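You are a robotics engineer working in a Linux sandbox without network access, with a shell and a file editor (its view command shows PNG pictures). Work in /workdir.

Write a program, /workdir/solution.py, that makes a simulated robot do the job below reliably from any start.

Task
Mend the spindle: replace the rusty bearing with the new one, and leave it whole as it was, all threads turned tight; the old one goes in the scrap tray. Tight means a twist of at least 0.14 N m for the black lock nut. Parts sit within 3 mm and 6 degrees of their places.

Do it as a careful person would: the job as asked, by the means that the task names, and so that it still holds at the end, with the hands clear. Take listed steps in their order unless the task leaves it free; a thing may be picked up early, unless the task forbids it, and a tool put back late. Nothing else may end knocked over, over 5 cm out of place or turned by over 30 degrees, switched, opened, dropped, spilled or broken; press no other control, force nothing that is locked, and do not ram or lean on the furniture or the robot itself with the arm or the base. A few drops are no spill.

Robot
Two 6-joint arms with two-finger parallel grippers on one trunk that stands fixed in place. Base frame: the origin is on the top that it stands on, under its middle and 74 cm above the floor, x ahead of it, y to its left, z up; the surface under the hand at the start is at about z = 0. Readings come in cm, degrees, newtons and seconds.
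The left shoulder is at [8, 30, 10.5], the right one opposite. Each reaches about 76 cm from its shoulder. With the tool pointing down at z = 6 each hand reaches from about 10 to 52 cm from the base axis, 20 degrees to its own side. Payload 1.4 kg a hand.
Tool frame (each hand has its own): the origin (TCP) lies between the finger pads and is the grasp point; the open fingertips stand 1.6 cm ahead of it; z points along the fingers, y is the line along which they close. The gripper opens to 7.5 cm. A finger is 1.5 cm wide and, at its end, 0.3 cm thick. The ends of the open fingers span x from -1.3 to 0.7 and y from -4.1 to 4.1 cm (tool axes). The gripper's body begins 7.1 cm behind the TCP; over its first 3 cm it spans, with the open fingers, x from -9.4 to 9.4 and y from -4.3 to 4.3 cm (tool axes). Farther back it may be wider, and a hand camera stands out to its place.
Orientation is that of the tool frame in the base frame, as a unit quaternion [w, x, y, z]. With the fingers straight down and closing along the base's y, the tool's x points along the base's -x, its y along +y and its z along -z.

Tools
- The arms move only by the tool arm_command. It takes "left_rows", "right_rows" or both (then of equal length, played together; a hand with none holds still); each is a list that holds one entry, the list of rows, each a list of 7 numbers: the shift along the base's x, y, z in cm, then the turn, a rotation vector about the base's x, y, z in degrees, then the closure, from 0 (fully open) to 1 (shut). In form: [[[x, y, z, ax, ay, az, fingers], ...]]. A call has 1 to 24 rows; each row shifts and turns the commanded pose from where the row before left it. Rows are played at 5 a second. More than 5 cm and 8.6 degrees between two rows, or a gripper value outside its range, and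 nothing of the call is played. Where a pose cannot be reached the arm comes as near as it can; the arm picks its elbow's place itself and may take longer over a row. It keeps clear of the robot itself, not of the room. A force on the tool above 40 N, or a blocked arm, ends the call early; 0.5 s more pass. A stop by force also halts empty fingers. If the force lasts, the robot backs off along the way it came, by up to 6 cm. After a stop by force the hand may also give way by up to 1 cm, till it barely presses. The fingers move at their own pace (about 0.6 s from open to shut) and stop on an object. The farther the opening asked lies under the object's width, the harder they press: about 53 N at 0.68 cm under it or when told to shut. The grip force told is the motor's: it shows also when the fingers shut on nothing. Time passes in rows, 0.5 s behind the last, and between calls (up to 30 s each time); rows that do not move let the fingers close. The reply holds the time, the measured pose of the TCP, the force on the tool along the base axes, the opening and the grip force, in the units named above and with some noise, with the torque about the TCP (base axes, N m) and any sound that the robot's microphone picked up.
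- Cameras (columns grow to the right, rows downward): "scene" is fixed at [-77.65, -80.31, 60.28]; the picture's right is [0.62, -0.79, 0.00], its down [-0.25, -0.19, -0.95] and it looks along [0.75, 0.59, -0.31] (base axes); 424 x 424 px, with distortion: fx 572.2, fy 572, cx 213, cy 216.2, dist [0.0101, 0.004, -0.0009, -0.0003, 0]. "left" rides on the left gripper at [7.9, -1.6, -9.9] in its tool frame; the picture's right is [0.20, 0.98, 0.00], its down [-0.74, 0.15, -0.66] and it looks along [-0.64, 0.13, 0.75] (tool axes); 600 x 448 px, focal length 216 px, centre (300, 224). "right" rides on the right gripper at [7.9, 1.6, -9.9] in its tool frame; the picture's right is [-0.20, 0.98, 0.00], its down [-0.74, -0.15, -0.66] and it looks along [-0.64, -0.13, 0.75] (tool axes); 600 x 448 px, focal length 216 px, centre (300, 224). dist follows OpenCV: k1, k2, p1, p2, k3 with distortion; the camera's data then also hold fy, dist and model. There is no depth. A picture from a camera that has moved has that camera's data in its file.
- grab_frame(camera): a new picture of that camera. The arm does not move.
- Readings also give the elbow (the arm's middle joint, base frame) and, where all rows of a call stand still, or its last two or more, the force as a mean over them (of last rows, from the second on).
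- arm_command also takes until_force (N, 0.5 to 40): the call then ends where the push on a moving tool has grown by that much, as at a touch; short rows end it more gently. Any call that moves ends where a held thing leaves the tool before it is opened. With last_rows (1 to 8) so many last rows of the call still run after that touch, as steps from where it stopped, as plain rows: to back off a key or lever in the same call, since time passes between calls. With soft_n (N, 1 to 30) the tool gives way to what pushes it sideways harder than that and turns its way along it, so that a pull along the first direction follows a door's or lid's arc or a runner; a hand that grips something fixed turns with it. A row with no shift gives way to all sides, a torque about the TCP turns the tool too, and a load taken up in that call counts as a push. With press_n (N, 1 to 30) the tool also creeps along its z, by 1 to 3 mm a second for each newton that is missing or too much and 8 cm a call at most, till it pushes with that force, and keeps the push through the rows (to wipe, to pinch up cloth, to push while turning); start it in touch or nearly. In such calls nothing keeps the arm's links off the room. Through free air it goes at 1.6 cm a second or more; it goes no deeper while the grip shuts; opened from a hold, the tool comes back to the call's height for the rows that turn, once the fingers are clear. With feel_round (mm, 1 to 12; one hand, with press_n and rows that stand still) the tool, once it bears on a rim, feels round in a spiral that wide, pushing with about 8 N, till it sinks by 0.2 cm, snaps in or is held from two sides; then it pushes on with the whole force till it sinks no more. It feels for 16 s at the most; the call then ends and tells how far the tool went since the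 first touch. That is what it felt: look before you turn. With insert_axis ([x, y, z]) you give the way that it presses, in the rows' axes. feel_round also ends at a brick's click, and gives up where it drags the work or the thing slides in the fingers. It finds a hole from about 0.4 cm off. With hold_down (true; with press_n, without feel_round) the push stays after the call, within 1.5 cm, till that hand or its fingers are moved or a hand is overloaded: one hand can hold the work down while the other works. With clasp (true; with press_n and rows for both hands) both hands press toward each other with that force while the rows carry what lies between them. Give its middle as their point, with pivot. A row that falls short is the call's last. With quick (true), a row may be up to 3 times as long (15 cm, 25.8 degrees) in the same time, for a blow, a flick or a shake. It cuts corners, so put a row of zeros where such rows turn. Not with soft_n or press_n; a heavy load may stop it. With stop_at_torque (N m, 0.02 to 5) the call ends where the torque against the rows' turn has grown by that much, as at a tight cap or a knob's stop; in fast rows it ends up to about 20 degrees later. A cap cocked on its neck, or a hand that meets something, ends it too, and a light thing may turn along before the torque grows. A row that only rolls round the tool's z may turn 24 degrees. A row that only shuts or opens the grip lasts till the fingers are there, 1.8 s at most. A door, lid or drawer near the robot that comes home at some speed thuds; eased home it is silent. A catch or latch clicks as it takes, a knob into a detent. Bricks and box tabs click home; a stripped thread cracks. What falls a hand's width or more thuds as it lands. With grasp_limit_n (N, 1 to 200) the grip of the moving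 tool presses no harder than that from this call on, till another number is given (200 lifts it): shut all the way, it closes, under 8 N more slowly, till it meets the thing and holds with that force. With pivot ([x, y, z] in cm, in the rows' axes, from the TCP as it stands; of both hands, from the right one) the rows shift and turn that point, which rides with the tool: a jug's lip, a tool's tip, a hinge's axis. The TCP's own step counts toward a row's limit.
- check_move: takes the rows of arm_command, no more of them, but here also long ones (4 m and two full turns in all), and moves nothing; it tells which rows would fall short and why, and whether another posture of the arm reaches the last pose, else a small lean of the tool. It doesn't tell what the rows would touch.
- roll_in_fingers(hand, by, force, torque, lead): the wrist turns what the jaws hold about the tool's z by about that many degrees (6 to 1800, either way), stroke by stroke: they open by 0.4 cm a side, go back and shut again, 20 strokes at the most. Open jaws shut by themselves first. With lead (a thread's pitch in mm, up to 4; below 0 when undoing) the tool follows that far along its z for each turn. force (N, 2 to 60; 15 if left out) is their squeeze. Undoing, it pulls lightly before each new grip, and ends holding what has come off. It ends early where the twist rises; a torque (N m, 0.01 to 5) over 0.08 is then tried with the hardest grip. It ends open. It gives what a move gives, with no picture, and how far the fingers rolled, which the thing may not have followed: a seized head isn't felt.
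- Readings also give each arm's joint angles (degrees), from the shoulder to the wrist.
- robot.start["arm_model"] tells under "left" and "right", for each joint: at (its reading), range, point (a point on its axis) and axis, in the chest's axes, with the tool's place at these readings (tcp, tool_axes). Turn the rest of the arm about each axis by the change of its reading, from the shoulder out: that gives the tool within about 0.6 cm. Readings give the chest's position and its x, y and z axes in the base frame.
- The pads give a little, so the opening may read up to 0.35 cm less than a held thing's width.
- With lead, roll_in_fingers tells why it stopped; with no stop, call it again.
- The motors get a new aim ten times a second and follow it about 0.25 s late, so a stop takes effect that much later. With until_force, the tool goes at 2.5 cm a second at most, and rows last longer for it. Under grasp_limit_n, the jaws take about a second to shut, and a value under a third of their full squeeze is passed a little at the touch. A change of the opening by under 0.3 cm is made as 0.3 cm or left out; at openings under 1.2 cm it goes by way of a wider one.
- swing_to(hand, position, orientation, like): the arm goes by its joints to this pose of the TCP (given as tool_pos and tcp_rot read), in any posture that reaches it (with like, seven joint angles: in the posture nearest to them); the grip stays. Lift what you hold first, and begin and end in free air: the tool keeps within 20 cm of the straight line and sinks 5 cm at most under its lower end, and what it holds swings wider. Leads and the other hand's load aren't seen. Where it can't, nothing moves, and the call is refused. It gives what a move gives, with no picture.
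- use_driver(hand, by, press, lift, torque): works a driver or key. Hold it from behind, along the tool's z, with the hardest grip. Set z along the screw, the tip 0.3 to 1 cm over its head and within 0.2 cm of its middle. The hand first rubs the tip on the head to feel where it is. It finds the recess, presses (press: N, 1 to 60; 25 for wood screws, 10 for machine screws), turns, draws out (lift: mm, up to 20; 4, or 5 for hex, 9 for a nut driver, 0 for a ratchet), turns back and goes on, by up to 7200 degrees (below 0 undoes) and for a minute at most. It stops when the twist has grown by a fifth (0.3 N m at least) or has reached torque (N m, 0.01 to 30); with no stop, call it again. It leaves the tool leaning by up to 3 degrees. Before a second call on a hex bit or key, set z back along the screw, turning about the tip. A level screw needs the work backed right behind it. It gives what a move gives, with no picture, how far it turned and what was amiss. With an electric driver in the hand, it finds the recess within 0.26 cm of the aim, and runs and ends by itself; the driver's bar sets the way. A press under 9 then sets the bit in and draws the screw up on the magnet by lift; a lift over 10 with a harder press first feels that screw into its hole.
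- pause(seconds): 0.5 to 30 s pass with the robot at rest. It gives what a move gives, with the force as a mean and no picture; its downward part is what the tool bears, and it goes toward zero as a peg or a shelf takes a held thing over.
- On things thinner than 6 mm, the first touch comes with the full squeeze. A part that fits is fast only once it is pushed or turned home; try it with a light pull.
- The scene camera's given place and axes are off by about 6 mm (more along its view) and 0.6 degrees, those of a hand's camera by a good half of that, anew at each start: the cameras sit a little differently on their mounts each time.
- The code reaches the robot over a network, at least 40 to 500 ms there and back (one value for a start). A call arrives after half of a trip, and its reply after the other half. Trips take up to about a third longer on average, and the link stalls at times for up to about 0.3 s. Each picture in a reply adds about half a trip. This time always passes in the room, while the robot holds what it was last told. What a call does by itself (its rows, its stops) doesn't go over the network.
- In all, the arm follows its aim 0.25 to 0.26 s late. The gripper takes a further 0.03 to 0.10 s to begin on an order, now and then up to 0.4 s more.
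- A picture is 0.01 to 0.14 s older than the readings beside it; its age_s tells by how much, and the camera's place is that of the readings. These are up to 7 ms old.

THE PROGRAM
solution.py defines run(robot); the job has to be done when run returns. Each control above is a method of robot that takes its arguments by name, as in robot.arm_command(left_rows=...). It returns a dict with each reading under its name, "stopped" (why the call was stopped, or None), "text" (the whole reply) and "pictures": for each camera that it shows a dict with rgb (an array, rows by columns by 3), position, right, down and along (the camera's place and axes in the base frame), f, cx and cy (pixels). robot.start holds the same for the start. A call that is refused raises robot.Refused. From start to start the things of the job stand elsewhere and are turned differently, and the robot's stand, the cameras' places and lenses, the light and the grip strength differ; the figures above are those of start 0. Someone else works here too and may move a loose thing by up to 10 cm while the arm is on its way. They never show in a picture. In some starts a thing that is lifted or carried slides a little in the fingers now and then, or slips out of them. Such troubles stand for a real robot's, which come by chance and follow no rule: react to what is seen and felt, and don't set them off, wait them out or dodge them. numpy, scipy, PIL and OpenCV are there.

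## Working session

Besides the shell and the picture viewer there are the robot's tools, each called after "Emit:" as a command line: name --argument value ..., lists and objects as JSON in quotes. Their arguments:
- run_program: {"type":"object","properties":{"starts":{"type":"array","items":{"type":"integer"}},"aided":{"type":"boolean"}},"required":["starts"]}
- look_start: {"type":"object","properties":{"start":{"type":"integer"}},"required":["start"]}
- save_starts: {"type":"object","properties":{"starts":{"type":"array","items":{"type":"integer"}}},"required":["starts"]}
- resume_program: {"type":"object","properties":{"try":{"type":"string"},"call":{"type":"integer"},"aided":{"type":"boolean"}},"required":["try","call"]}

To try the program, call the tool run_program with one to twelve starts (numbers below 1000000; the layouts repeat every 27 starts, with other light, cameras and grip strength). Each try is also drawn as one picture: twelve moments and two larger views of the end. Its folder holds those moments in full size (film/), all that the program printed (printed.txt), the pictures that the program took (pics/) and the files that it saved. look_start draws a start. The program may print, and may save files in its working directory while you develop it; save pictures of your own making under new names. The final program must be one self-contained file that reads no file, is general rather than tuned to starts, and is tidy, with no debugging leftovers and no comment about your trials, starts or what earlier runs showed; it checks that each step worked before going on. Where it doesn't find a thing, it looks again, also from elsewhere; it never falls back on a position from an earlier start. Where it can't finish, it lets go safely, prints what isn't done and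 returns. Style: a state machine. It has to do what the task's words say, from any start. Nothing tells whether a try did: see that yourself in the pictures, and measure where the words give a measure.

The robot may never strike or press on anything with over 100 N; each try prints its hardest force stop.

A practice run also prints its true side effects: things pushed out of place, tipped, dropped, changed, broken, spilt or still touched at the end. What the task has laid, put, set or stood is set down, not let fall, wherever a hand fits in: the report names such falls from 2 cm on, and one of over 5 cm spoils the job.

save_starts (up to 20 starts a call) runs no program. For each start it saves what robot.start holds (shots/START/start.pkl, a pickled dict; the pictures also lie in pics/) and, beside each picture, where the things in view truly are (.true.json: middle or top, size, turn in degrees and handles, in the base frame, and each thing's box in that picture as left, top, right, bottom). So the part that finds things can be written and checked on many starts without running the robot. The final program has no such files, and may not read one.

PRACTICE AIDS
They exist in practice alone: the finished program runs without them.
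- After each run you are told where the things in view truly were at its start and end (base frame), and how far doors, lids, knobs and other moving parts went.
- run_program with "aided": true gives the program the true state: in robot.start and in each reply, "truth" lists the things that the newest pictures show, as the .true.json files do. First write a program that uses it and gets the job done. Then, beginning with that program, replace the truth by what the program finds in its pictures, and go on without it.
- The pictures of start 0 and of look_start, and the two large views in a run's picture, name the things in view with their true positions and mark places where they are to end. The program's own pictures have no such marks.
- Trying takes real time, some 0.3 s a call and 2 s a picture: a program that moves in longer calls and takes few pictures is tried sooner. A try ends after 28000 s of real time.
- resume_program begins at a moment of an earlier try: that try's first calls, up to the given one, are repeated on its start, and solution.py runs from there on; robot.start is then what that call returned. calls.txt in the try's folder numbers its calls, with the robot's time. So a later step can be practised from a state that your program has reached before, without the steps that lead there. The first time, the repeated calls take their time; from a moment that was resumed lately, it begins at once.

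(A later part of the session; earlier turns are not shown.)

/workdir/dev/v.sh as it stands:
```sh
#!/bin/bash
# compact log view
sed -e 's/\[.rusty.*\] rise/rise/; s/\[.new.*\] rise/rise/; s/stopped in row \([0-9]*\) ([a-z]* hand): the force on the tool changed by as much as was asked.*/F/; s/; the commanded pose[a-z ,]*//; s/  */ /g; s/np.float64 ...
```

```bash
cd /workdir; wc -l src/*.py; ls runs | tail -20; cat dev/s.sh; cat dev/x2.py; cat dev/h.py
```

```text
  138 src/a_geometry.py
  174 src/b_shapes.py
  303 src/c_vision.py
  369 src/d_arm.py
   91 src/e_bench.py
  675 src/f_job.py
 1750 total
037_start107
037_start96
037_start97
037_start98
037_start99
038_start103
039_start103
040_start103
041_start15
042_start6
043_start6
044_start20
045_start12
045_start15
045_start20
045_start22
045_start25
045_start4
045_start6
045_start9
#!/bin/bash
for r in "$@"; do dev/v.sh $r/log.txt | grep -v "spindle\|frame keys\|settle\|RESUME\|shaft\|slide\|release\|is_new True" | sed 's/ lag \[[^]]*\]//; s/np.float32//g; s/ F \[[^]]*\]//; s/ cpu.*//' | cut -c1-150 | head -${N:-24}; done

import random
_travel=Arm.travel
def travel(a,goal):
    key=(G['state'],a.load and a.load.part.name)
    if a.load and G['state'] in ('park','put_on','scrap') and key not in G.setdefault('dropped',set()):
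        G['dropped'].add(key)
        rng=G.setdefault('rng',random.Random(str(a.robot.start['left_tool_pos'])+str(a.robot.start['left_wrist_force'])))
        path=a.paced(a.leading(a.route(a.stops_to(goal))),3.2)
        k=rng.randrange(1,len(path)+1)
        if k>18: a.play(path[:k-10],rest=0);path=path[k-10:];k=10
        rows=a.rows((path+path[-1:]*3)[:k+2])
        for r in rows[-3:]: r[6]=max(0,1-(2*a.load.part.radius+.9)/7.5)
        r=a.robot.arm_command(**{a.hand+'_rows':[rows[-24:]]});a.take_readings(r);a.command=a.q.copy()
        a.opening=2*a.load.part.radius+.9
        log('   DROP',a.robot.n,key,k,len(path),where(a))
        a.robot.pause(seconds=1.5)
        T={}
        for c in (a.hand,'scene'):
            for t in a.robot.grab_frame(camera=c).get('truth') or []:
                if TN[key[1]] in t['name'] and 'centre' in t: T=t
        log('   LANDED',key[1],T.get('centre'),T.get('tilt'),'S',a.calibration.x[:2])
        if key[0]=='park': G['tidy']=a.load.part
        G['job'].failures.clear()
        raise Trouble('dropped')
    return _travel(a,goal)
Arm.travel=travel
Job.screw=lambda j:log('SCREW')

_askew=Bench.askew
def askew(b): return _askew(b) or (G.get('tidy') if G.get('tidy') in b.parts else None)
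Bench.askew=askew
wrap(Job,'lay_down',lambda j,r,*a:G.get('tidy') in j.bench.parts and G['last'] is G['tidy'] and G.pop('tidy'),lambda j,*a:G.update(last=j.arm.load.part))

import pickle,builtins,time,zlib,traceback
np.set_printoptions(precision=2,suppress=True,linewidth=240)
_OUT=open('log.txt','w');LOG=[];G={}
def log(*a): builtins.print(*a,file=_OUT,flush=True)
def print(*a): log('!!!',*a);builtins.print(*a)
TN={'lock nut':'nut','thrust collar':'collar','toothed pulley':'pulley','flinger ring':'flinger','red bearing':'red bearing','spacer sleeve':'sleeve','rusty bearing':'rusty','new bearing':'new bearing'}
PARTS={p.name:p for p in MENDED+[RUSTY]}
class Counted:
    def __init__(s,r,n=0): s._r=r;s.n=n;s.start=r.start;s.Refused=r.Refused;s.last=r.start;s.truth={};s.pics=0
    def __getattr__(s,k):
        if k.startswith('_'): raise AttributeError(k)
        def call(**g):
            s.n+=1;r=getattr(s._r,k)(**g)
            if k=='grab_frame':
                s.pics+=1;s.frame=r
                for t in r.get('truth') or []:
                    if 'centre' in t: s.truth[t['name']]=t
                if s.pics==1: log('frame keys',list(r))
            elif k!='check_move':
                s.last=r
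                x=[l for l in r['text'].split('\n') if any(w in l for w in('reach','sound','heard','hears'))]
                if r['stopped'] or x: log('      STOP',s.n,r['stopped'],x)
            return r
        return call
def checkpoint(robot,job):
    class P(pickle.Pickler):
        def persistent_id(s,o):
            if isinstance(o,Counted): return 'robot'
            if isinstance(o,Part): return 'P:'+o.name
            if isinstance(o,type) and globals().get(o.__name__) is o and o.__module__ not in('scipy.spatial._qhull','scipy.spatial.transform._rotation','collections'): return o.__name__
    cells=job.bench.cells;job.bench.cells=None;tr=job.troubles;job.troubles=None;job.__dict__.pop('retract',0);lo=job.lookouts;job.lookouts=None
    with open('ck_%d.pkl'%robot.n,'wb') as f: P(f).dump(job)
    job.bench.cells=cells;job.troubles=tr;job.lookouts=lo
def restore(robot,path):
    class U(pickle.Unpickler):
        def persistent_load(s,k): return robot if k=='robot' else PARTS[k[2:]] if k.startswith('P:') else globals()[k]
    def fix(job):
        if 'places' in job.bench.__dict__: job.bench.parts={p:Pose(x+UP*p.height/2) for p,x in job.bench.__dict__.pop('places').items()}
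    robot.n=int(path.split('ck_')[1][:-4]);job=U(open(path,'rb')).load();job.bench.cells=Bench(None).cells;job.troubles=(Trouble,robot.Refused);fix(job)
    return job
def wrap(cls,name,after=None,before=None):
    f=getattr(cls,name)
    def g(s,*a,**k):
        if before: before(s,*a,**k)
        r=f(s,*a,**k)
        if after: after(s,r,*a,**k)
        return r
    g.__name__=name;setattr(cls,name,g)
def where(a):
    S=a.calibration.spindle().p;r=a.robot.last;h=a.hand
    p=a.load_place if a.load else a.pose.p;near=span(p,S)<5
    return '%s%s %s lag %s F %s w %.2f/%.0f'%('load' if a.load else 'tcp','-S' if near else '',p-S*near,a.pose_at(a.command).p-a.pose.p,np.array(r[h+'_wrist_force']),a.width,r[h+'_finger_force'])
def true(robot,part):
    for t in robot.frame.get('truth') or []:
        if TN[part.name] in t['name'] and 'centre' in t: return 'true %s tilt %s'%(np.array(t['centre'])-UP*part.height/2,t['tilt'])
    return ''
wrap(View,'is_in_tray',lambda v,r,p:log('   in_tray',r,p,v.evidence(circle_edge(*p[:2],1.1,3.45,40)[0],v.red).sum(),np.abs(v.evidence(circle_edge(*p[:2],1.1,3.45,40)[0],v.red)).sum()))
def state_in(j):
    r=j.arm.robot;log('==',sys._getframe(1).f_locals['name'],'call',r.n,'t',r.last['t'],j.arm.hand,[p.name.split()[0] for p in j.stack],'rise %.2f'%j.rise,'load',j.arm.load and j.arm.load.part.name,'cpu %.0f'%time.process_time())
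import sys
for n in 'retract find_spindle calibrate find_tray find_part unscrew take_off park scrap pick put_on take_sideways tip_over screw tighten recover finish give_up'.split():
    def mk(n): return lambda j:log('==',n,'call',j.arm.robot.n,'t',j.arm.robot.last['t'],j.arm.hand,[p.name.split()[0] for p in j.stack],'rise %.2f'%j.rise,'load',j.arm.load and j.arm.load.part.name,'cpu %.0f'%time.process_time()) or G.update(state=n)
    wrap(Job,n,before=mk(n))
wrap(Job,'decide',before=lambda j:checkpoint(j.arm.robot,j))
def looked(a,v):
    r=a.robot;d=dict(r.frame['pictures'][a.hand]);d['rgb']=cv2.imencode('.png',np.ascontiguousarray(d['rgb']))[1]
    j=G['job'];LOG.append(dict(n=r.n,state=G.get('state'),hand=a.hand,pic=d,truth=r.frame.get('truth'),view=v,w=a.width,q=a.q.copy(),stack=[p.name for p in j.stack],rise=j.rise))
    flush(1)
def flush(keep):
    while len(LOG)>keep:
        e=LOG.pop(0);v=e.pop('view');e.update(cam=(v.camera.p,v.camera.R),mount=(v.mount.p,v.mount.R),load=v.load and (v.load.part.name,v.load.pose.p,v.load.pose.R),x=getattr(v,'x',None) if getattr(v,'x',None) is not None else G['job'].calibration.x.copy())
        with open('views.pkl','ab') as f: pickle.dump(e,f)
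wrap(Arm,'look',looked)
_fit=fit_edges
def fit_edges(*a,**k): G['fit']=_fit(*a,**k);return G['fit']
wrap(View,'fit_spindle',lambda v,r,*a:G.update(fit=r))
_rate=View.rate
def rate(s,*a,**k): r=_rate(s,*a,**k);G['rate']=max(G.get('rate',0),r.max());return r
View.rate=rate
def sc(): return 'rate %.2f'%G.pop('rate',0)
def ft(): return 'sup %.2f/%d'%(G['fit'].support,G['fit'].count)
def spindled(a,r,v,s): v.x=a.calibration.x.copy();log('   spindle',a.robot.n,r>0,ft(),G['fit'].x,'S',a.calibration.x[:3])
wrap(Arm,'locate_spindle',spindled)
wrap(Arm,'locate_load',lambda a,r,v:log('   held',a.robot.n,r,sc(),ft(),G['fit'].x,'p',a.load.pose.p,'pitch %.1f'%a.load.pitch,where(a),true(a.robot,a.load.part)))
wrap(View,'match_askew',lambda v,r,p,pl:r and log('   askew',G['job'].arm.robot.n,p.name,r.p,r.R[:,2],'sup %.2f'%v.best,true(G['job'].arm.robot,p)))
wrap(Bench,'is_new',lambda b,r,v,p,pose:log('   is_new',r,p.name,pose.p,getattr(v,'dbg',None)))
wrap(View,'match_flat',lambda v,r,p,pl,reach,*a:(r is not None or not a) and log('   match',G['job'].arm.robot.n,p.name,r and r.p-UP*p.height/2,'from',pl,sc(),ft(),true(G['job'].arm.robot,p)),lambda *a:G.pop('rate',0))
wrap(View,'find_tray',lambda v,r:r and log('   tray',r.p,'%.0f'%bearing_of(r.R[:,0]),ft(),G['job'].arm.robot.truth.get('scrap tray',{}).get('centre')))
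wrap(Job,'height_on_shaft',lambda j,r,v,p,l:log('   shaft',j.arm.robot.n,p.name,None if r is None else r-j.spindle,sc(),true(j.arm.robot,p)))
wrap(Job,'plan',lambda j,r,a,o,*x:log('   plan',r and r[1:],'call',a.robot.n))
wrap(Job,'stroke',lambda j,r,*a,**k:log('   stroke','%.0f'%r[0],r[1],'rise %.2f'%j.rise,where(j.arm),'Tz',j.arm.robot.last[j.arm.hand+'_ft_torque'][2]))
wrap(Job,'feel_for_shaft',lambda j,r,x:log('   feel %.2f'%x,where(j.arm)))
wrap(Arm,'slide',lambda a,r,*s,**k:('until_force' in k or not r or k.get('pace')==.5) and log('   slide',a.robot.n,r,k.get('until_force'),'miss',a.pose.p-s[-1].p,where(a)))
wrap(Arm,'settle',lambda a,r,g,*x:log('   settle',a.robot.n,a.robot.n-G['n0'],'miss',a.pose.p-g.p),lambda a,*x:G.update(n0=a.robot.n))
wrap(Arm,'grip',lambda a,r,p,*pl:log('   grip',p.name,'dw %.2f'%(a.width-2*p.radius),a.load.pose.p,'pitch %.1f'%a.load.pitch))
wrap(Arm,'spans',lambda a,r,p:r or log('   spans',p.name,a.width))
wrap(Arm,'release',before=lambda a,w:log('   release',where(a),'lag6 %.1f'%(a.command[5]-a.q[5]),'Tz',a.robot.last[a.hand+'_ft_torque'][2]))
wrap(Arm,'calibrate_mount',lambda a,r,p:log('   mount',a.hand,a.mount_known))
RESUME=None
def run(robot):
    robot=Counted(robot)
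    try:
        G['job']=job=restore(robot,RESUME) if RESUME else Job(robot)
        if RESUME: job.retract=job.decide
        job.run()
    except Exception: log(traceback.format_exc());raise
    finally:
        flush(0);log('END call',robot.n,'t',robot.last['t'],'pics',robot.pics,'cpu %.0f'%time.process_time())
```

```bash
cd /workdir; cat src/f_job.py
```

```text
# --------------------------------------------------------------------------------------- job

class Job:
    """The state machine. Each state is a method that checks its own result and returns the next state."""

    PITCH = 25           # the tool's lean that keeps the gripper's body off the shaft
    SWEEP = 110          # half of one stroke on the nut
    TWIST = .33          # N m that the nut is tightened with, beyond the wrist's friction
    PATIENCE = 6         # how often one step may fail

    def __init__(self, robot):
        self.calibration = Calibration()
        self.left, self.right = (Arm(robot, hand, self.calibration) for hand in ("left", "right"))
        self.arm, self.bench = self.left, Bench(self.calibration)
        self.stack, self.rise = [RUSTY] + MENDED[1:], 0.      # rise: of the top part, above its seat
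        self.spindle_seen, self.calibrated, self.missing = False, set(), [NEW]
        self.lookouts = cycle(product((65, 40, 85, 55), (self.left, self.right)))
        self.nut_engaged, self.scrapped, self.tight = True, False, False
        self.troubles, self.failures = (Trouble, robot.Refused), Counter()

    def run(self):
        state = self.retract
        while state:
            try:
                state = state()
            except self.troubles as trouble:
                print("%s: %s" % (state.__name__, trouble))
                step = self.step(state)
                self.failures[step] += 1
                hopeless = self.failures[step] >= self.PATIENCE or sum(self.failures.values()) > 6 * self.PATIENCE
                state = self.give_up if hopeless else self.recover

    def step(self, state):
        """What tells one use of a state from the others."""
        return state.__name__, len(self.stack), self.scrapped

    # what the states share

    @property
    def spindle(self):
        return self.calibration.spindle().p

    def on_shaft(self, level):
        return self.spindle + UP * level

    def nearest_arms(self, place):
        return sorted((self.left, self.right), key=lambda arm: arm.reach(place))

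    def next_part(self):
        """The part to be scrapped or fitted next, if any."""
        if RUSTY in self.stack or NUT in self.stack:
            return None
        return MENDED[len(self.stack)] if self.scrapped else RUSTY

    def overview(self, arm, bearing):
        return arm.facing(arm.point(17, bearing, 21), 18)

    def rest(self, arm):
        arm.travel(self.overview(arm, 0))

    def use(self, arm):
        """Makes this the working arm, after the other has drawn back."""
        if arm is not self.arm:
            self.rest(self.arm)
            self.arm = arm
        return arm

    def sight_spindle(self):
        """Takes a picture and calibrates the working arm by the spindle in it."""
        for _ in range(2):
            view = self.arm.look()
            if self.arm.locate_spindle(view, spindle_solid(self.stack, self.rise)):
                return view
        raise Trouble("the spindle does not look as expected")

    def height_on_shaft(self, view, part, lowest):
        """Where a part is seen on the shaft (the middle of its underside), or None."""
        frame, shaft = view.camera.inverse(), Solid([(*self.spindle[:2], .85, 0, SHAFT_TOP)])
        hidden = lambda points: view.behind_fingers(points) | shaft.blocks(view.camera.apply(points), view.camera.p)
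        best, found = .52 if part is SLEEVE else .3, None        # the bare shaft looks much like the sleeve
        for level in np.arange(lowest - .2, SHAFT_TOP + .2, .5):
            aside = within(.7 if level > SHAFT_TOP - .5 else .08, .08)
            places = self.on_shaft(level) + lattice(aside, aside, np.arange(0, .5, .05))
            scores = view.rate(part_solid(part), frame, places + UP * part.height / 2, hidden)
            scores -= .1 * span(places, self.spindle)
            if scores.max() > best:
                best, found = scores.max(), places[scores.argmax()]
        return found

    def check_grip(self):
        arm = self.arm
        if not arm.spans(arm.load.part):
            raise Trouble("the %s has left the fingers" % arm.load.part.name)

    def plan(self, arm, options, width, target=None):
        """The first of some (pose, ...) options that keeps clear of things and that the arm can reach."""
        rooms = [self.bench.clearance(option[0], width, target) for option in options]
        spare = .7 + .3 * self.failures[self.step(self.pick)]
        for least, most in ((1.2, np.inf), (.4, 1.2)):
            for option, room in zip(options, rooms):
                if least <= room <= most and arm.can_reach(option[0], spare):
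                    return option
        return None

    def swivels(self, arm):
        return [arm.side * swivel for swivel in (0, 20, 35, 50, -30, 70, -60, 95, -90)]

    def hover(self, place, swivel):
        """Brings the held part to a place in the air and takes a picture from there."""
        self.arm.travel(self.arm.placing(place, swivel))
        self.check_grip()
        view = self.arm.look()
        self.arm.locate_load(view)
        return view

    def lay_down(self, place, swivel, width):
        """Lowers the held part till it bears at a place, lets go, and notes where it then lies."""
        arm, part = self.arm, self.arm.load.part
        arm.slide(arm.placing(place + 1.5 * UP, swivel), until_force=15)
        arm.settle(arm.placing(place + 1.2 * UP, swivel), .3, .5, 2)
        for depth in (.5, .5, 1., 1.5):
            self.check_grip()
            arm.slide(arm.placing(place - depth * UP, swivel), pace=.4, until_force=9)
            height = arm.load_place[2] - place[2]
            if .25 - depth < height < .6:
                break
        if height > 1.2:
            raise Trouble("something is in the way of the " + part.name)
        laid = arm.load_place + UP * part.height / 2
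        arm.release(width)
        self.missing.append(part)
        arm.slide(arm.pose.shifted(4.5 * UP))
        view = arm.look()
        found = view.match_flat(part, laid, 1.5)
        if found is None:
            raise Trouble("the %s is not where it was laid" % part.name)
        self.record(part, found, view)

    # states

    def retract(self):
        """Draws both hands back from where they start, narrow and outward, so that they hook nothing."""
        for arm in (self.right, self.left):
            arm.set_opening(1.5)
            aside = arm.pose.shifted([-2, 2.5 * arm.side, 1])
            if not arm.slide(aside, self.overview(arm, 10 * arm.side)):
                raise Trouble("the %s arm was stopped on its way" % arm.hand)
            arm.set_opening(arm.OPEN)
        return self.decide

    def decide(self):
        """Chooses the next step from where the parts are."""
        load, top = self.arm.load, self.stack[-1] if self.stack else None
        if not self.spindle_seen:
            return self.find_spindle
        if len(self.calibrated) < 2:
            return self.calibrate
        if load and abs(load.pitch) > 40:
            return self.tip_over
        if load and load.part is RUSTY:
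            return self.scrap
        if load:
            return self.put_on if load.part is self.next_part() and abs(load.pitch - self.PITCH) < 5 else self.park
        if not self.bench.tray:
            return self.find_tray
        if self.missing:
            return self.find_part
        if self.bench.askew():
            return self.pick
        if RUSTY in self.stack:
            return self.unscrew if self.nut_engaged else self.take_off
        if top and self.rise > (THREAD_LENGTH + .25 if top is NUT else .25):
            return self.take_off
        if top is not NUT:
            return self.pick
        if self.rise < THREAD_LENGTH / 2 and not self.nut_engaged:
            return self.take_sideways
        return self.finish if self.tight else self.screw

    def find_spindle(self):
        """Looks for the spindle with either hand, from other bearings each time, and once more facing it."""
        for _ in range(6):
            bearing, arm = next(self.lookouts)
            if self.spot_spindle(arm, -arm.side * bearing) and self.spot_spindle(arm, arm.bearing(self.spindle)):
                self.spindle_seen = True
                return self.decide
        raise Trouble("the spindle was not found")

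    def spot_spindle(self, arm, bearing):
        """Begins the calibration afresh with what looks most like the spindle from above a bearing."""
        def support(place):
            self.calibration.restart(place)
            return arm.locate_spindle(view, spindle_solid(self.stack))

        self.use(arm).travel(self.overview(arm, bearing))
        view = arm.look()
        places = [place + [0, 0, quarter] for place in view.spindle_places() for quarter in (0, 90)]
        return places and support(max(places, key=support)) and support(self.calibration.x[:3])

    def calibrate(self):
        """Looks at the spindle from several poses with one arm, and over that arm's side of the bench."""
        arm = self.use(self.arm if self.arm.hand not in self.calibrated else
                       self.left if self.arm is self.right else self.right)
        arm.travel(self.overview(arm, arm.bearing(self.spindle)))
        arm.locate_spindle(arm.look(), spindle_solid(self.stack))
        matched = 0
        for back, aside, z, pitch, swivel in ((4, 0, 21.5, 20, 0), (0, 2, 20.5, 25, -30), (2, -2, 20, 18, 35)):
            point = arm.point(arm.reach(self.spindle) - back, arm.bearing(self.spindle) + 2 * aside, z)
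            arm.slide(arm.facing(point, pitch, swivel))
            matched += arm.locate_spindle(arm.look(), spindle_solid(self.stack)) > 0
        if matched < 2 or not arm.mount_known:
            self.spindle_seen, self.calibrated = False, set()
            raise Trouble("the %s arm could not be calibrated" % arm.hand)
        self.calibrated.add(arm.hand)
        self.survey()
        return self.decide

    def survey(self):
        """Looks over the working arm's side of the bench."""
        for bearing in (-55, -5, 45):
            self.arm.travel(self.overview(self.arm, self.arm.side * bearing))
            self.take_stock(self.arm.look())

    def take_stock(self, view):
        """Notes the bare bench, the tray and the missing parts in a view from above."""
        self.bench.note(view)
        self.bench.tray = self.bench.tray or view.find_tray()
        for part in list(self.missing):
            pose = next((pose for pose in view.part_matches(part) if self.bench.is_new(view, part, pose)), None)
            if pose:
                self.record(part, pose, view)

    def record(self, part, pose, view):
        """Notes how a missing part was seen to lie. The rusty bearing is done with once it lies in the tray."""
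        self.missing.remove(part)
        if part is RUSTY and view.is_in_tray(pose.p):
            self.scrapped = True
        else:
            self.bench.parts[part] = pose

    def search(self, arms, found):
        """Looks over the bench, first from above, then toward the arms' feet, then far out, till found()."""
        def poses(arm):
            bearings = sorted(arm.side * np.arange(-90, 91, 45), key=lambda b: abs(b - arm.bearing(arm.pose.p)))
            yield [arm.facing(arm.point(17, b, 16), 4) for b in bearings]
            yield [arm.facing(arm.point(20, arm.side * b, 15), 0, arm.side * swivel)
                   for b, swivel in ((-10, -100), (-40, -100), (-25, 0), (-50, 100), (0, 100))]
            yield [arm.facing(arm.point(21, b, 27), 35) for b in bearings]

        for stage, arm in product(range(3), arms):
            for pose in list(poses(self.use(arm)))[stage]:
                if self.bench.clearance(pose, arm.OPEN) > 2:
                    arm.travel(pose)
                    self.take_stock(arm.look())
                    if found():
                        return True
        return False

    def find_tray(self):
        if not self.search([self.right, self.left], lambda: self.bench.tray):
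            raise Trouble("the scrap tray was not found")
        return self.decide

    def find_part(self):
        """Looks for a missing part on the shaft and all over the bench."""
        arm, part = self.arm, self.missing[0]
        arm.opening = arm.OPEN
        if arm.pose.p[2] < 10:
            arm.travel(Pose(at_height(arm.pose.p, 10), arm.pose.R))
        view = arm.look()
        self.take_stock(view)
        if part in self.missing and not any(other.seat >= part.seat for other in self.stack):
            arm.travel(arm.gripping(self.on_shaft(SHAFT_TOP + 2.2), 0, self.PITCH))
            view = self.sight_spindle()
            floor = self.stack[-1].seat + self.stack[-1].height if self.stack else RUSTY.seat
            place = self.height_on_shaft(view, part, floor)
            if place is not None and view.has_colour(part, Pose(place + UP * part.height / 2)):
                self.missing.remove(part)
                self.stack.append(part)
                self.rise = place[2] - part.seat
                return self.decide
            self.take_stock(view)
        arms = sorted((self.left, self.right), key=lambda other: other is not arm)
        if part in self.missing and not self.search(arms, lambda: part not in self.missing):
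            raise Trouble("the %s was not found" % part.name)
        return self.decide

    def reach_round_nut(self):
        """Brings the nearer hand upright round the nut."""
        arm = self.use(self.nearest_arms(self.spindle)[0])
        arm.opening = 2 * NUT.radius + 2
        arm.travel(arm.facing(self.on_shaft(arm.HIGH), 12))
        self.sight_spindle()
        arm.settle(arm.facing(self.on_shaft(arm.HIGH - .6), 8), .25, .5, 2)
        if not arm.slide(arm.facing(self.nut_grip(), 0), pace=1, until_force=15):
            raise Trouble("the fingers met something on their way round the nut")
        self.measure_nut()
        return arm

    def nut_grip(self):
        return self.on_shaft(NUT.seat + self.rise * .85 + 1.2)

    def measure_nut(self):
        place = self.height_on_shaft(self.sight_spindle(), NUT, NUT.seat)
        if place is None:
            raise Trouble("the nut was not seen")
        self.rise = np.clip(place[2] - NUT.seat, 0, THREAD_LENGTH)

    def stroke(self, way, squeeze, step=13., press=0., **options):
        """One stroke on the nut, undoing (1) or doing up (-1). Returns its angle and whether it ran to its end."""
        arm = self.arm
        arm.twist(self.nut_grip(), -way * self.SWEEP)
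        arm.settle(arm.facing(self.nut_grip(), 0, -way * self.SWEEP), .2, .3, 2)
        start, arm.opening = arm.swivel(), 2 * NUT.radius - squeeze
        ended = arm.twist(self.nut_grip(), way * self.SWEEP, way * .09 - press, step, **options)
        angle, gripped = abs(arm.swivel() - start), arm.spans(NUT)
        arm.opening = 2 * NUT.radius + 1.5
        if not gripped:
            raise Trouble("the fingers missed the nut")
< truncated lines 322-367 >
...lg.norm(goal.p - arm.pose.p) > .45:
            raise Trouble("the fingers did not get round the " + part.name)
        arm.grip(part, self.spindle + offset + UP * part.height / 2)
        self.stack.pop()
        self.rise = 0.
        self.draw_off()
        if not arm.locate_load(arm.look()):
            raise Trouble("the %s was not seen in the fingers" % part.name)
        if self.load_on_shaft():
            raise Trouble("the %s did not come clear of the shaft" % part.name)
        return self.decide

    def load_on_shaft(self):
        place = self.arm.load_place
        return span(place, self.spindle) < 1.5 and place[2] < SHAFT_TOP + .3

    def draw_off(self):
        """Lifts the held part off the shaft, easing off where it sticks. Failing that, lowers it and lets go."""
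        arm, part = self.arm, self.arm.load.part
        for _ in range(3):
            arm.slide(arm.placing(self.on_shaft(SHAFT_TOP + 1.1)), pace=1, until_force=16)
            self.check_grip()
            if arm.load_place[2] > SHAFT_TOP + .5:
                return
            arm.play([arm.q])
        arm.slide(arm.placing(self.on_shaft(part.seat)), pace=.5, until_force=10)
        arm.release(2 * part.radius + 1.4)
        self.missing.append(part)
        self.nut_engaged = part is NUT and RUSTY in self.stack
        raise Trouble("the %s sticks on the shaft" % part.name)

    def parking_arm(self):
        """The arm on the side away from the tray."""
        return self.nearest_arms(self.bench.tray.p)[1]

    def park(self):
        """Lays the held part on a bare spot of the bench."""
        arm, part = self.arm, self.arm.load.part
        width = 2 * part.radius + 1.4
        for _ in range(4):
            options = [(arm.placing(spot, swivel), spot, swivel)
                       for spot in self.bench.spots(arm, arm.load.pitch) for swivel in self.swivels(arm)[:3]]
            option = self.plan(arm, options, width)
            if option is None:
                self.survey()
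                raise Trouble("there is no room for the " + part.name)
            _, spot, swivel = option
            view = self.hover(spot + 8 * UP, swivel)
            self.bench.note(view)
            if self.bench.is_bare(view, spot):
                self.lay_down(spot, swivel, width)
                return self.decide
        raise Trouble("no bare spot was found for the " + part.name)

    def scrap(self):
        """Lays the rusty bearing in the tray, looking for the tray again on the way down."""
        arm, width = self.arm, 2 * RUSTY.radius + .9
        if not self.bench.tray and not self.search([arm], lambda: self.bench.tray):
            raise Trouble("the scrap tray was not found")
        tray = self.bench.tray
        floor = sorted(lattice([-1, 0, 1], [-2.2, 0, 2.2], [TRAY_FLOOR]), key=np.linalg.norm)
        options = [(arm.placing(tray.apply(spot), swivel), spot, swivel)
                   for spot in floor for swivel in self.swivels(arm)]
        option = self.plan(arm, options, width)
        if option is None:
            raise Trouble("the scrap tray cannot be reached")
        _, spot, swivel = option
        self.bench.tray = self.hover(tray.apply(spot) + 9 * UP, swivel).find_tray() or tray
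        if span(self.bench.tray.p, tray.p) > 2:
            raise Trouble("the scrap tray is not where it was")
        place = at_height(tray.apply(spot) + self.bench.tray.p - tray.p, TRAY_FLOOR)
        if not self.hover(place + 4.5 * UP, swivel).is_in_tray(place):
            self.bench.tray = None
            raise Trouble("the scrap tray is not under the hand")
        self.lay_down(place, swivel, width)
        return self.decide

    def grasp(self, arm, part, pitch, swivel, height=0):
        """The tool round a part on the bench, or some height above that. A tilted part is taken deeper."""
        pose = self.bench.parts[part]
        depth = part.height / 2 + .5 * (1 - pose.R[2, 2])
        return arm.gripping(pose.p + UP * (height - depth), part.gap, pitch, swivel)

    def plan_grasp(self, part):
        """An arm, a lean and a swivel for taking a part across a level diameter, at the working lean if it is flat."""
        pose, width = self.bench.parts[part], 2 * part.radius + 1.8
        arms = self.nearest_arms(self.bench.tray.p if part is RUSTY else pose.p)
        for arm in (arm for arm in arms if arm.reach(pose.p) < 48):
            self.use(arm)
            if arm.reach(pose.p) < 23:
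                arm.travel(self.overview(arm, arm.bearing(pose.p)))
            leans, swivels = (self.PITCH, 12, 0, -12, -24), self.swivels(arm)
            if pose.R[2, 2] < .99:
                downhill = bearing_of(pose.R[:, 2]) - arm.bearing(pose.p)
                leans, swivels = sorted(leans, key=abs), [(downhill + way) % 360 - 180 for way in (0, 180)]
            options = [(self.grasp(arm, part, pitch, swivel), pitch, swivel) for pitch in leans for swivel in swivels]
            option = self.plan(arm, options, width, pose.p)
            if option:
                return arm, option[1], option[2]
        return None

    def pick(self):
        """Takes a part that lies askew, or else the next one, looking for it again on the way down.

        Where the fingers cannot get at it, a part that is in their way is taken first.
        """
        wanted = self.bench.askew() or self.next_part()
        for part in self.bench.cluster(wanted):
            plan = self.plan_grasp(part)
            if plan:
                break
        else:
            del self.bench.parts[wanted]
            self.missing.append(wanted)
            raise Trouble("the %s cannot be reached" % wanted.name)
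        (arm, pitch, swivel), askew = plan, is_askew(part, self.bench.parts[part])
        grasp = lambda height: self.grasp(arm, part, pitch, swivel, height)
        arm.opening = 2 * part.radius + 1.8
        for height, reach in [(5.5, 1.5)] if askew else [(7.5, 2.4), (3., 1.)]:
            arm.travel(grasp(height))
            view, expected = arm.look(), self.bench.parts.pop(part).p
            found = askew and view.match_askew(part, expected) or view.match_flat(part, expected, reach)
            if found is None:
                self.missing.append(part)
                raise Trouble("the %s is not where it was" % part.name)
            self.bench.parts[part] = found
        arm.settle(grasp(part.height + .4), .2, .4, 3)
        arm.slide(grasp(0), pace=.5, until_force=12)
        arm.settle(grasp(0), .18, .12)
        if np.linalg.norm(grasp(0).p - arm.pose.p) > .5:
            raise Trouble("the fingers did not get round the " + part.name)
        arm.grip(part, found.p, found.R[:, 2])
        del self.bench.parts[part]
        arm.slide(arm.pose.shifted(3 * UP))
        self.check_grip()
        if not arm.locate_load(arm.look()):
            raise Trouble("the %s was not seen in the fingers" % part.name)
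        return self.decide

    def aim(self, level):
        """Looks at the shaft and the held part, and brings the part over the shaft at a level."""
        arm = self.arm
        self.check_grip()
        if not arm.locate_load(self.sight_spindle()):
            raise Trouble("the %s was not seen in the fingers" % arm.load.part.name)
        arm.settle(arm.placing(self.on_shaft(level)), .07, .15, 5)

    def feel_for_shaft(self, radius):
        """Bears down lightly and circles, so that the held part drops over what it rests on."""
        arm = self.arm
        below = self.on_shaft(arm.load_place[2] - .45)
        spiral = [below + turn(UP * 45 * k) @ [radius * min(1, (k + 2) / 14), 0, 0] for k in range(21)]
        arm.play(arm.leading(arm.route([arm.placing(point) for point in spiral + [below]])))

    def lower_onto(self, seat):
        """Lowers the held part along the shaft in steps too short to press hard, feeling round where it catches."""
        arm, catches = self.arm, 0
        low_enough = min(seat + .35, SHAFT_TOP - .28)
        while arm.load_place[2] > low_enough and catches < (3 if arm.load_place[2] > SHAFT_TOP - .25 else 6):
            goal = max(arm.load_place[2] - 1.2, seat - .45)
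            arm.slide(arm.placing(self.on_shaft(goal)), pace=.5)
            self.check_grip()
            if arm.load_place[2] > max(goal + .6, low_enough):
                self.feel_for_shaft(.25 + .08 * (catches % 3))
                catches += 1
        if arm.load_place[2] > min(seat + 1.2, SHAFT_TOP - .25):
            raise Trouble("the %s does not go down the shaft" % arm.load.part.name)

    def put_on(self):
        """Slips the held part over the shaft and lets it go on its seat."""
        arm, part = self.arm, self.arm.load.part
        seat = part.seat + (THREAD_LENGTH if part is NUT else 0)
        arm.travel(arm.placing(self.on_shaft(SHAFT_TOP + 1.2)))
        self.aim(SHAFT_TOP + .65)
        self.aim(SHAFT_TOP + .3)
        if abs(arm.load.pitch - self.PITCH) > 5:
            return self.decide
        self.lower_onto(seat)
        arm.release(2 * part.radius + 1.4)
        self.missing.append(part)
        arm.slide(arm.gripping(self.on_shaft(max(SHAFT_TOP, seat + part.height) + 1.2), 0, self.PITCH))
        view = arm.look()
        arm.locate_spindle(view, spindle_solid(self.stack + [part], seat - part.seat))
        place = self.height_on_shaft(view, part, part.seat)
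        if place is None:
            raise Trouble("the %s is not on the shaft" % part.name)
        self.missing.remove(part)
        self.stack.append(part)
        self.rise = place[2] - part.seat
        if not -THREAD_LENGTH / 2 < place[2] - seat < .25:
            raise Trouble("the %s is not on its seat" % part.name)
        self.rise = seat - part.seat
        return self.decide

    def take_sideways(self):
        """A nut that has slid past its thread is upside down. Takes it off again with the fingers level."""
        arm, place = self.use(self.nearest_arms(self.spindle)[1]), self.on_shaft(NUT.seat + self.rise)
        arm.opening = 2 * NUT.radius + 2
        arm.travel(arm.gripping(self.on_shaft(SHAFT_TOP + 1.5), 0, self.PITCH))
        self.sight_spindle()
        goal = arm.gripping(place, .15, 90) @ Pose([0, 0, .8])
        arm.slide(goal.shifted(3 * UP))
        arm.settle(goal.shifted(1.8 * UP), .2, .3)
        arm.slide(goal, pace=.5, until_force=12)
        arm.settle(goal, .2, .15)
        arm.grip(NUT, place + UP * NUT.height / 2)
        self.stack.pop()
        self.rise = 0.
        for level in np.arange(place[2] + .7, SHAFT_TOP + 1.9, .7):
            arm.slide(arm.placing(self.on_shaft(level)), pace=.5)
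            self.check_grip()
        if self.load_on_shaft():
            raise Trouble("the %s did not come clear of the shaft" % NUT.name)
        arm.slide(arm.facing(at_height(arm.pose.p, arm.HIGH + 1), self.PITCH))
        return self.decide

    def tip_over(self):
        """Sets the held part on its rim, leaning so far that it settles on a face: the nut on its other one."""
        arm, part = self.arm, self.arm.load.part
        width, pitch = 2 * part.radius + 2, 30 if arm.load.pitch % 180 < 85 else -35
        options = [(arm.placing(spot, swivel, pitch - arm.load.pitch),)
                   for spot in self.bench.spots(arm, pitch) for swivel in self.swivels(arm)[::np.sign(pitch)]]
        option = self.plan(arm, options, width)
        if option is None:
            self.survey()
            raise Trouble("there is no room for the " + part.name)
        arm.travel(option[0].shifted(2.3 * UP))
        arm.slide(option[0].shifted(-1.1 * UP), pace=.4, until_force=8)
        self.check_grip()
        arm.release(width)
        self.missing.append(part)
        arm.slide(arm.pose.shifted(6 * UP))
        return self.decide

    def screw(self):
        """Runs the nut down its thread."""
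        self.nut_engaged = True
        self.reach_round_nut()
        for count in range(20):
            starting, near = self.rise > THREAD_LENGTH - .2, self.rise < .15
            _, ended = self.stroke(-1, .5, 8 if near else 13, .3 * starting, stop_at_torque=.15)
            if not ended or near or count % 3 == 2:
                self.arm.release(self.arm.opening)
                self.measure_nut()
            if not ended and self.rise < .22:
                return self.tighten
        raise Trouble("the nut does not run down")

    def tighten(self):
        """Turns the nut on in small steps till it resists with the twist wanted."""
        arm = self.arm
        arm.twist(self.nut_grip(), 85)
        arm.twist(self.nut_grip(), 70, step=4)
        friction = abs(arm.torque)
        arm.settle(arm.facing(self.nut_grip(), 0, 70), .12, .2)
        arm.set_opening(2 * NUT.radius - 1.1)
        if not arm.spans(NUT):
            raise Trouble("the fingers missed the nut")
        goal, twist = arm.swivel(), 0
        while twist < self.TWIST and goal > -40:
            goal -= 3 if twist < .15 else 1.5
            arm.play([arm.joints_toward(arm.facing(self.nut_grip(), 0, goal), arm.q)])
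            twist = arm.torque - friction
        arm.release(2 * NUT.radius + 2)
        self.measure_nut()
        self.leave_nut()
        if twist < self.TWIST or self.rise > .25:
            raise Trouble("the nut is not tight")
        self.rise, self.tight = 0., True
        return self.decide

    def recover(self):
        """Finds out whether the hand still holds its part, and lifts it clear."""
        arm = self.arm
        if arm.load and not arm.spans(arm.load.part):
            self.missing.append(arm.load.part)
            arm.load = None
        if not arm.load:
            arm.set_opening(max(arm.width + .8, arm.opening))
        elif self.load_on_shaft():
            self.draw_off()
        at_spindle = span(arm.pose.p, self.spindle) < 5
        arm.slide(arm.pose.shifted(UP * max(0, arm.HIGH - arm.pose.p[2] if at_spindle else 5 - arm.pose.p[2])),
                  pace=1, until_force=25)
        return self.decide

    def finish(self):
        self.rest(self.arm)
        print("The spindle is mended and the rusty bearing is in the scrap tray.")

    def give_up(self):
        """Sets down what is held, draws the hand back and says what is left to do."""
        arm = self.arm
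        with suppress(*self.troubles):
            if arm.load:
                self.park()
        with suppress(*self.troubles):
            if arm.load:
                arm.slide(arm.pose.shifted(-UP * (arm.load_place[2] + .5)), pace=.5, until_force=12)
                arm.release(2 * arm.load.part.radius + 1.4)
        with suppress(*self.troubles):
            self.rest(arm)
        undone = [] if self.scrapped else ["the rusty bearing is not in the scrap tray"]
        undone += ["the %s is not on the spindle" % part.name for part in MENDED if part not in self.stack]
        print("Not done: " + "; ".join(undone + ["the lock nut has not been tightened"] * (not self.tight)) + ".")


def run(robot):
    Job(robot).run()
```

```bash
cd /workdir; cat src/e_bench.py
```

```text
# ------------------------------------------------------------------------------------- bench

class Bench:
    """What is known of the bench: where it is bare, and where the tray and the loose parts lie."""

    CELL = .5

    def __init__(self, calibration):
        xs, ys = np.arange(-15, 60, self.CELL), np.arange(-70, 70, self.CELL)
        self.calibration, self.cells = calibration, lattice(xs, ys, [0]).reshape(len(xs), len(ys), 3)
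        self.bare = np.zeros(self.cells.shape[:2], bool)
        self.parts, self.tray = {}, None             # the pose of each loose part's middle, and the tray's

    def note(self, view):
        near = span(self.cells, view.camera.p) < 1.7 * view.camera.p[2]
        self.bare |= near & (view.evidence(self.cells, view.bench) > 0)

    def is_bare(self, view, place):
        """Whether a fresh view still shows nothing round a place."""
        around = span(self.cells, place) < 4
        self.bare[around] &= view.evidence(self.cells[around], view.bench) > -.2
        return self.bare[around].mean() > .97

    def askew(self):
        """A known part that does not lie flat on the bench, if there is one."""
        return next((part for part, pose in self.parts.items() if is_askew(part, pose)), None)

    def cluster(self, part):
        """A known part and those close beside it, the nearest first."""
        gap = lambda other: span(self.parts[other].p, self.parts[part].p) - other.radius - part.radius
        return sorted((other for other in self.parts if gap(other) < 2), key=gap)

    def covers(self, points, eye):
        """Which sight lines from eye to the points pass the spindle or a known part."""
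        frame = self.calibration.spindle().inverse()
        covered = Solid([(0, 0, 3.9, 0, SHAFT_TOP)], PLATE + .5).blocks(frame.apply(points), frame.apply(eye))
        return np.any([covered] + [passes(part, pose, .5, points, eye) for part, pose in self.parts.items()], 0)

    def is_new(self, view, part, pose):
        """Whether a match is neither a known part seen again nor a piece of some larger thing."""
        eye, face = view.camera.p, pose.apply(UP * part.height / 2)
        rim = pose.apply(circle_edge(0, 0, -part.height / 2, part.radius, 24)[0])
        foot = rim[rim[:, 2] < rim[:, 2].min() + .2].mean(0)
        for other, known in self.parts.items():
            same_face = span(along_sight(eye, face, known.p[2] + other.height / 2), known.p) < 1.3
            if same_face or foot[2] < .65 and span(foot, known.p) < other.radius:
                return False
        floor = along_sight(eye, pose.p, 0) + lattice(within(8, .25), within(8, .25), [0])
        halo = passes(part, pose, 1, floor, eye) & ~passes(part, pose, .35, floor, eye) & ~self.covers(floor, eye)
        evidence = view.evidence(floor[halo], view.ground(part))
        view.dbg = evidence.sum() / max(1, np.abs(evidence).sum()), np.abs(evidence).sum()
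        least = .72 if part is COLLAR else .25       # the port of a brass fitting looks much like the collar
        return evidence.sum() > least * max(15, np.abs(evidence).sum())

    def spots(self, arm, pitch):
        """Places where this arm could lay its part down with the tool at some lean, the best first."""
        bare = cv2.medianBlur((self.bare | (arm.reach(self.cells) < 17)).astype(np.uint8), 3)
        allowed = np.ones(bare.shape, bool)
        for part, pose in self.parts.items():
            bare[span(self.cells, pose.p) < part.radius + 3] = 1
            allowed &= span(self.cells, pose.p) > part.radius + arm.load.part.radius + 3
        room = cv2.distanceTransform(bare, cv2.DIST_L2, 5) * self.CELL
        spindle, reach = self.calibration.spindle().p, arm.reach(self.cells)
        allowed &= (room > 4.5) & (reach > 17) & (reach < 36) & (span(self.cells, spindle) > 14)
        spots, room, reach = self.cells[allowed], room[allowed], reach[allowed]
        bearings = bearing_of((spots - arm.chain.base).T)
        room -= .15 * (25 - pitch)                   # the less the tool leans, the farther its body stands out
        cost = (.15 * np.abs(bearings - arm.bearing(spindle)) + 1.2 * np.abs(reach - 25) + 8 * (24 - reach).clip(0)
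                + 4 * (11 - room).clip(0) + 10 * (7 - room).clip(0))
        chosen = []
        for spot in spots[np.argsort(cost)][:3000]:
            if all(span(spot, other) > 2.5 for other in chosen):
                chosen.append(spot)
        return chosen[:12]

    def clearance(self, pose, width, target=None):
        """How far, sideways, a gripper at this pose keeps from all known things but the low ones at a target."""
        spindle = self.calibration.spindle()
        blocks = [(spindle, PLATE[:2], 0, 1.5), (spindle, 0, 3.4, 4.3), (spindle, 0, 2.5, SHAFT_TOP + .7)]
        blocks += [(Pose(known.p), 0, part.radius, part.height) for part, known in self.parts.items()]
        if self.tray:
            blocks += [(self.tray @ Pose(TRAY * way), TRAY[:2] * (1 - np.abs(way[:2])), .3, TRAY[2])
                       for way in ([1, 0, 0], [-1, 0, 0], [0, 1, 0], [0, -1, 0])]
        skin, gaps = pose.apply(Fingers(width).skin()), [np.inf]
        for frame, half, radius, top in blocks:
            outside = lambda points: (np.abs(frame.inverse().apply(points)[..., :2]) - half).clip(0)
            if target is None or top > 2 or np.linalg.norm(outside(target)) - radius > 1:
                gaps += list(np.linalg.norm(outside(skin[skin[:, 2] < top + .3]), axis=1) - radius)
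        return min(gaps)
```

```bash
cd /workdir; sed -n 318,372p src/f_job.py
```

```text
        angle, gripped = abs(arm.swivel() - start), arm.spans(NUT)
        arm.opening = 2 * NUT.radius + 1.5
        if not gripped:
            raise Trouble("the fingers missed the nut")
        self.rise = np.clip(self.rise + way * angle / 360 * THREAD_PITCH, 0, THREAD_LENGTH)
        return angle, ended

    def leave_nut(self):
        arm = self.arm
        arm.opening = 2 * NUT.radius + 2
        arm.twist(self.nut_grip(), 0)
        arm.slide(arm.facing(self.on_shaft(arm.HIGH + .5), 14))

    def unscrew(self):
        """Turns the nut off its thread; it stays lying on the shaft."""
        self.reach_round_nut()
        needed = max(360, (THREAD_LENGTH - self.rise) / THREAD_PITCH * 360 + 150)
        for count in range(18):
            needed -= self.stroke(1, 1. if self.rise < .15 else .5)[0]
            if count % 3 == 2 or needed < 0:
                self.measure_nut()
            if needed < 0 and self.rise > THREAD_LENGTH - .17:
                self.leave_nut()
                self.nut_engaged = False
                return self.decide
        raise Trouble("the nut does not come off")

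    def take_off(self):
        """Lifts the top part off the shaft."""
        part = self.stack[-1]
        arm = self.use(self.nearest_arms(self.bench.tray.p)[0] if part is RUSTY else self.parking_arm())
        grasp = lambda place: arm.gripping(place, part.gap, self.PITCH)
        overhang = self.stack[-2].radius - part.radius if len(self.stack) > 1 else 0
        arm.opening = 2 * part.radius + (min(1.5, 2 * overhang - .5) if overhang > .6 else 1.5)
        arm.travel(grasp(self.on_shaft(max(SHAFT_TOP, part.seat + self.rise + part.height) + 1)))
        place = self.height_on_shaft(self.sight_spindle(), part, min(part.seat, part.seat + self.rise))
        if place is None:
            self.missing.append(self.stack.pop())
            self.rise = 0.
            raise Trouble("the %s is not on the shaft" % part.name)
        balanced = place[2] > SHAFT_TOP - .2
        self.rise = place[2] - part.seat if abs(place[2] - part.seat - self.rise) > .3 else self.rise
        offset = at_height((place - self.spindle) * balanced, part.seat + self.rise)
        arm.slide(grasp(self.spindle + offset + (part.height + .5) * UP), pace=1.5, until_force=15)
        self.sight_spindle()
        arm.settle(grasp(self.spindle + offset + (part.height + .1) * UP), .2, .4, 2)
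        goal = grasp(self.spindle + offset)
        arm.slide(goal, pace=.5, until_force=12)
        arm.settle(goal, .15, .12)
        if np.linalg.norm(goal.p - arm.pose.p) > .45:
            raise Trouble("the fingers did not get round the " + part.name)
        arm.grip(part, self.spindle + offset + UP * part.height / 2)
        self.stack.pop()
        self.rise = 0.
        self.draw_off()
```

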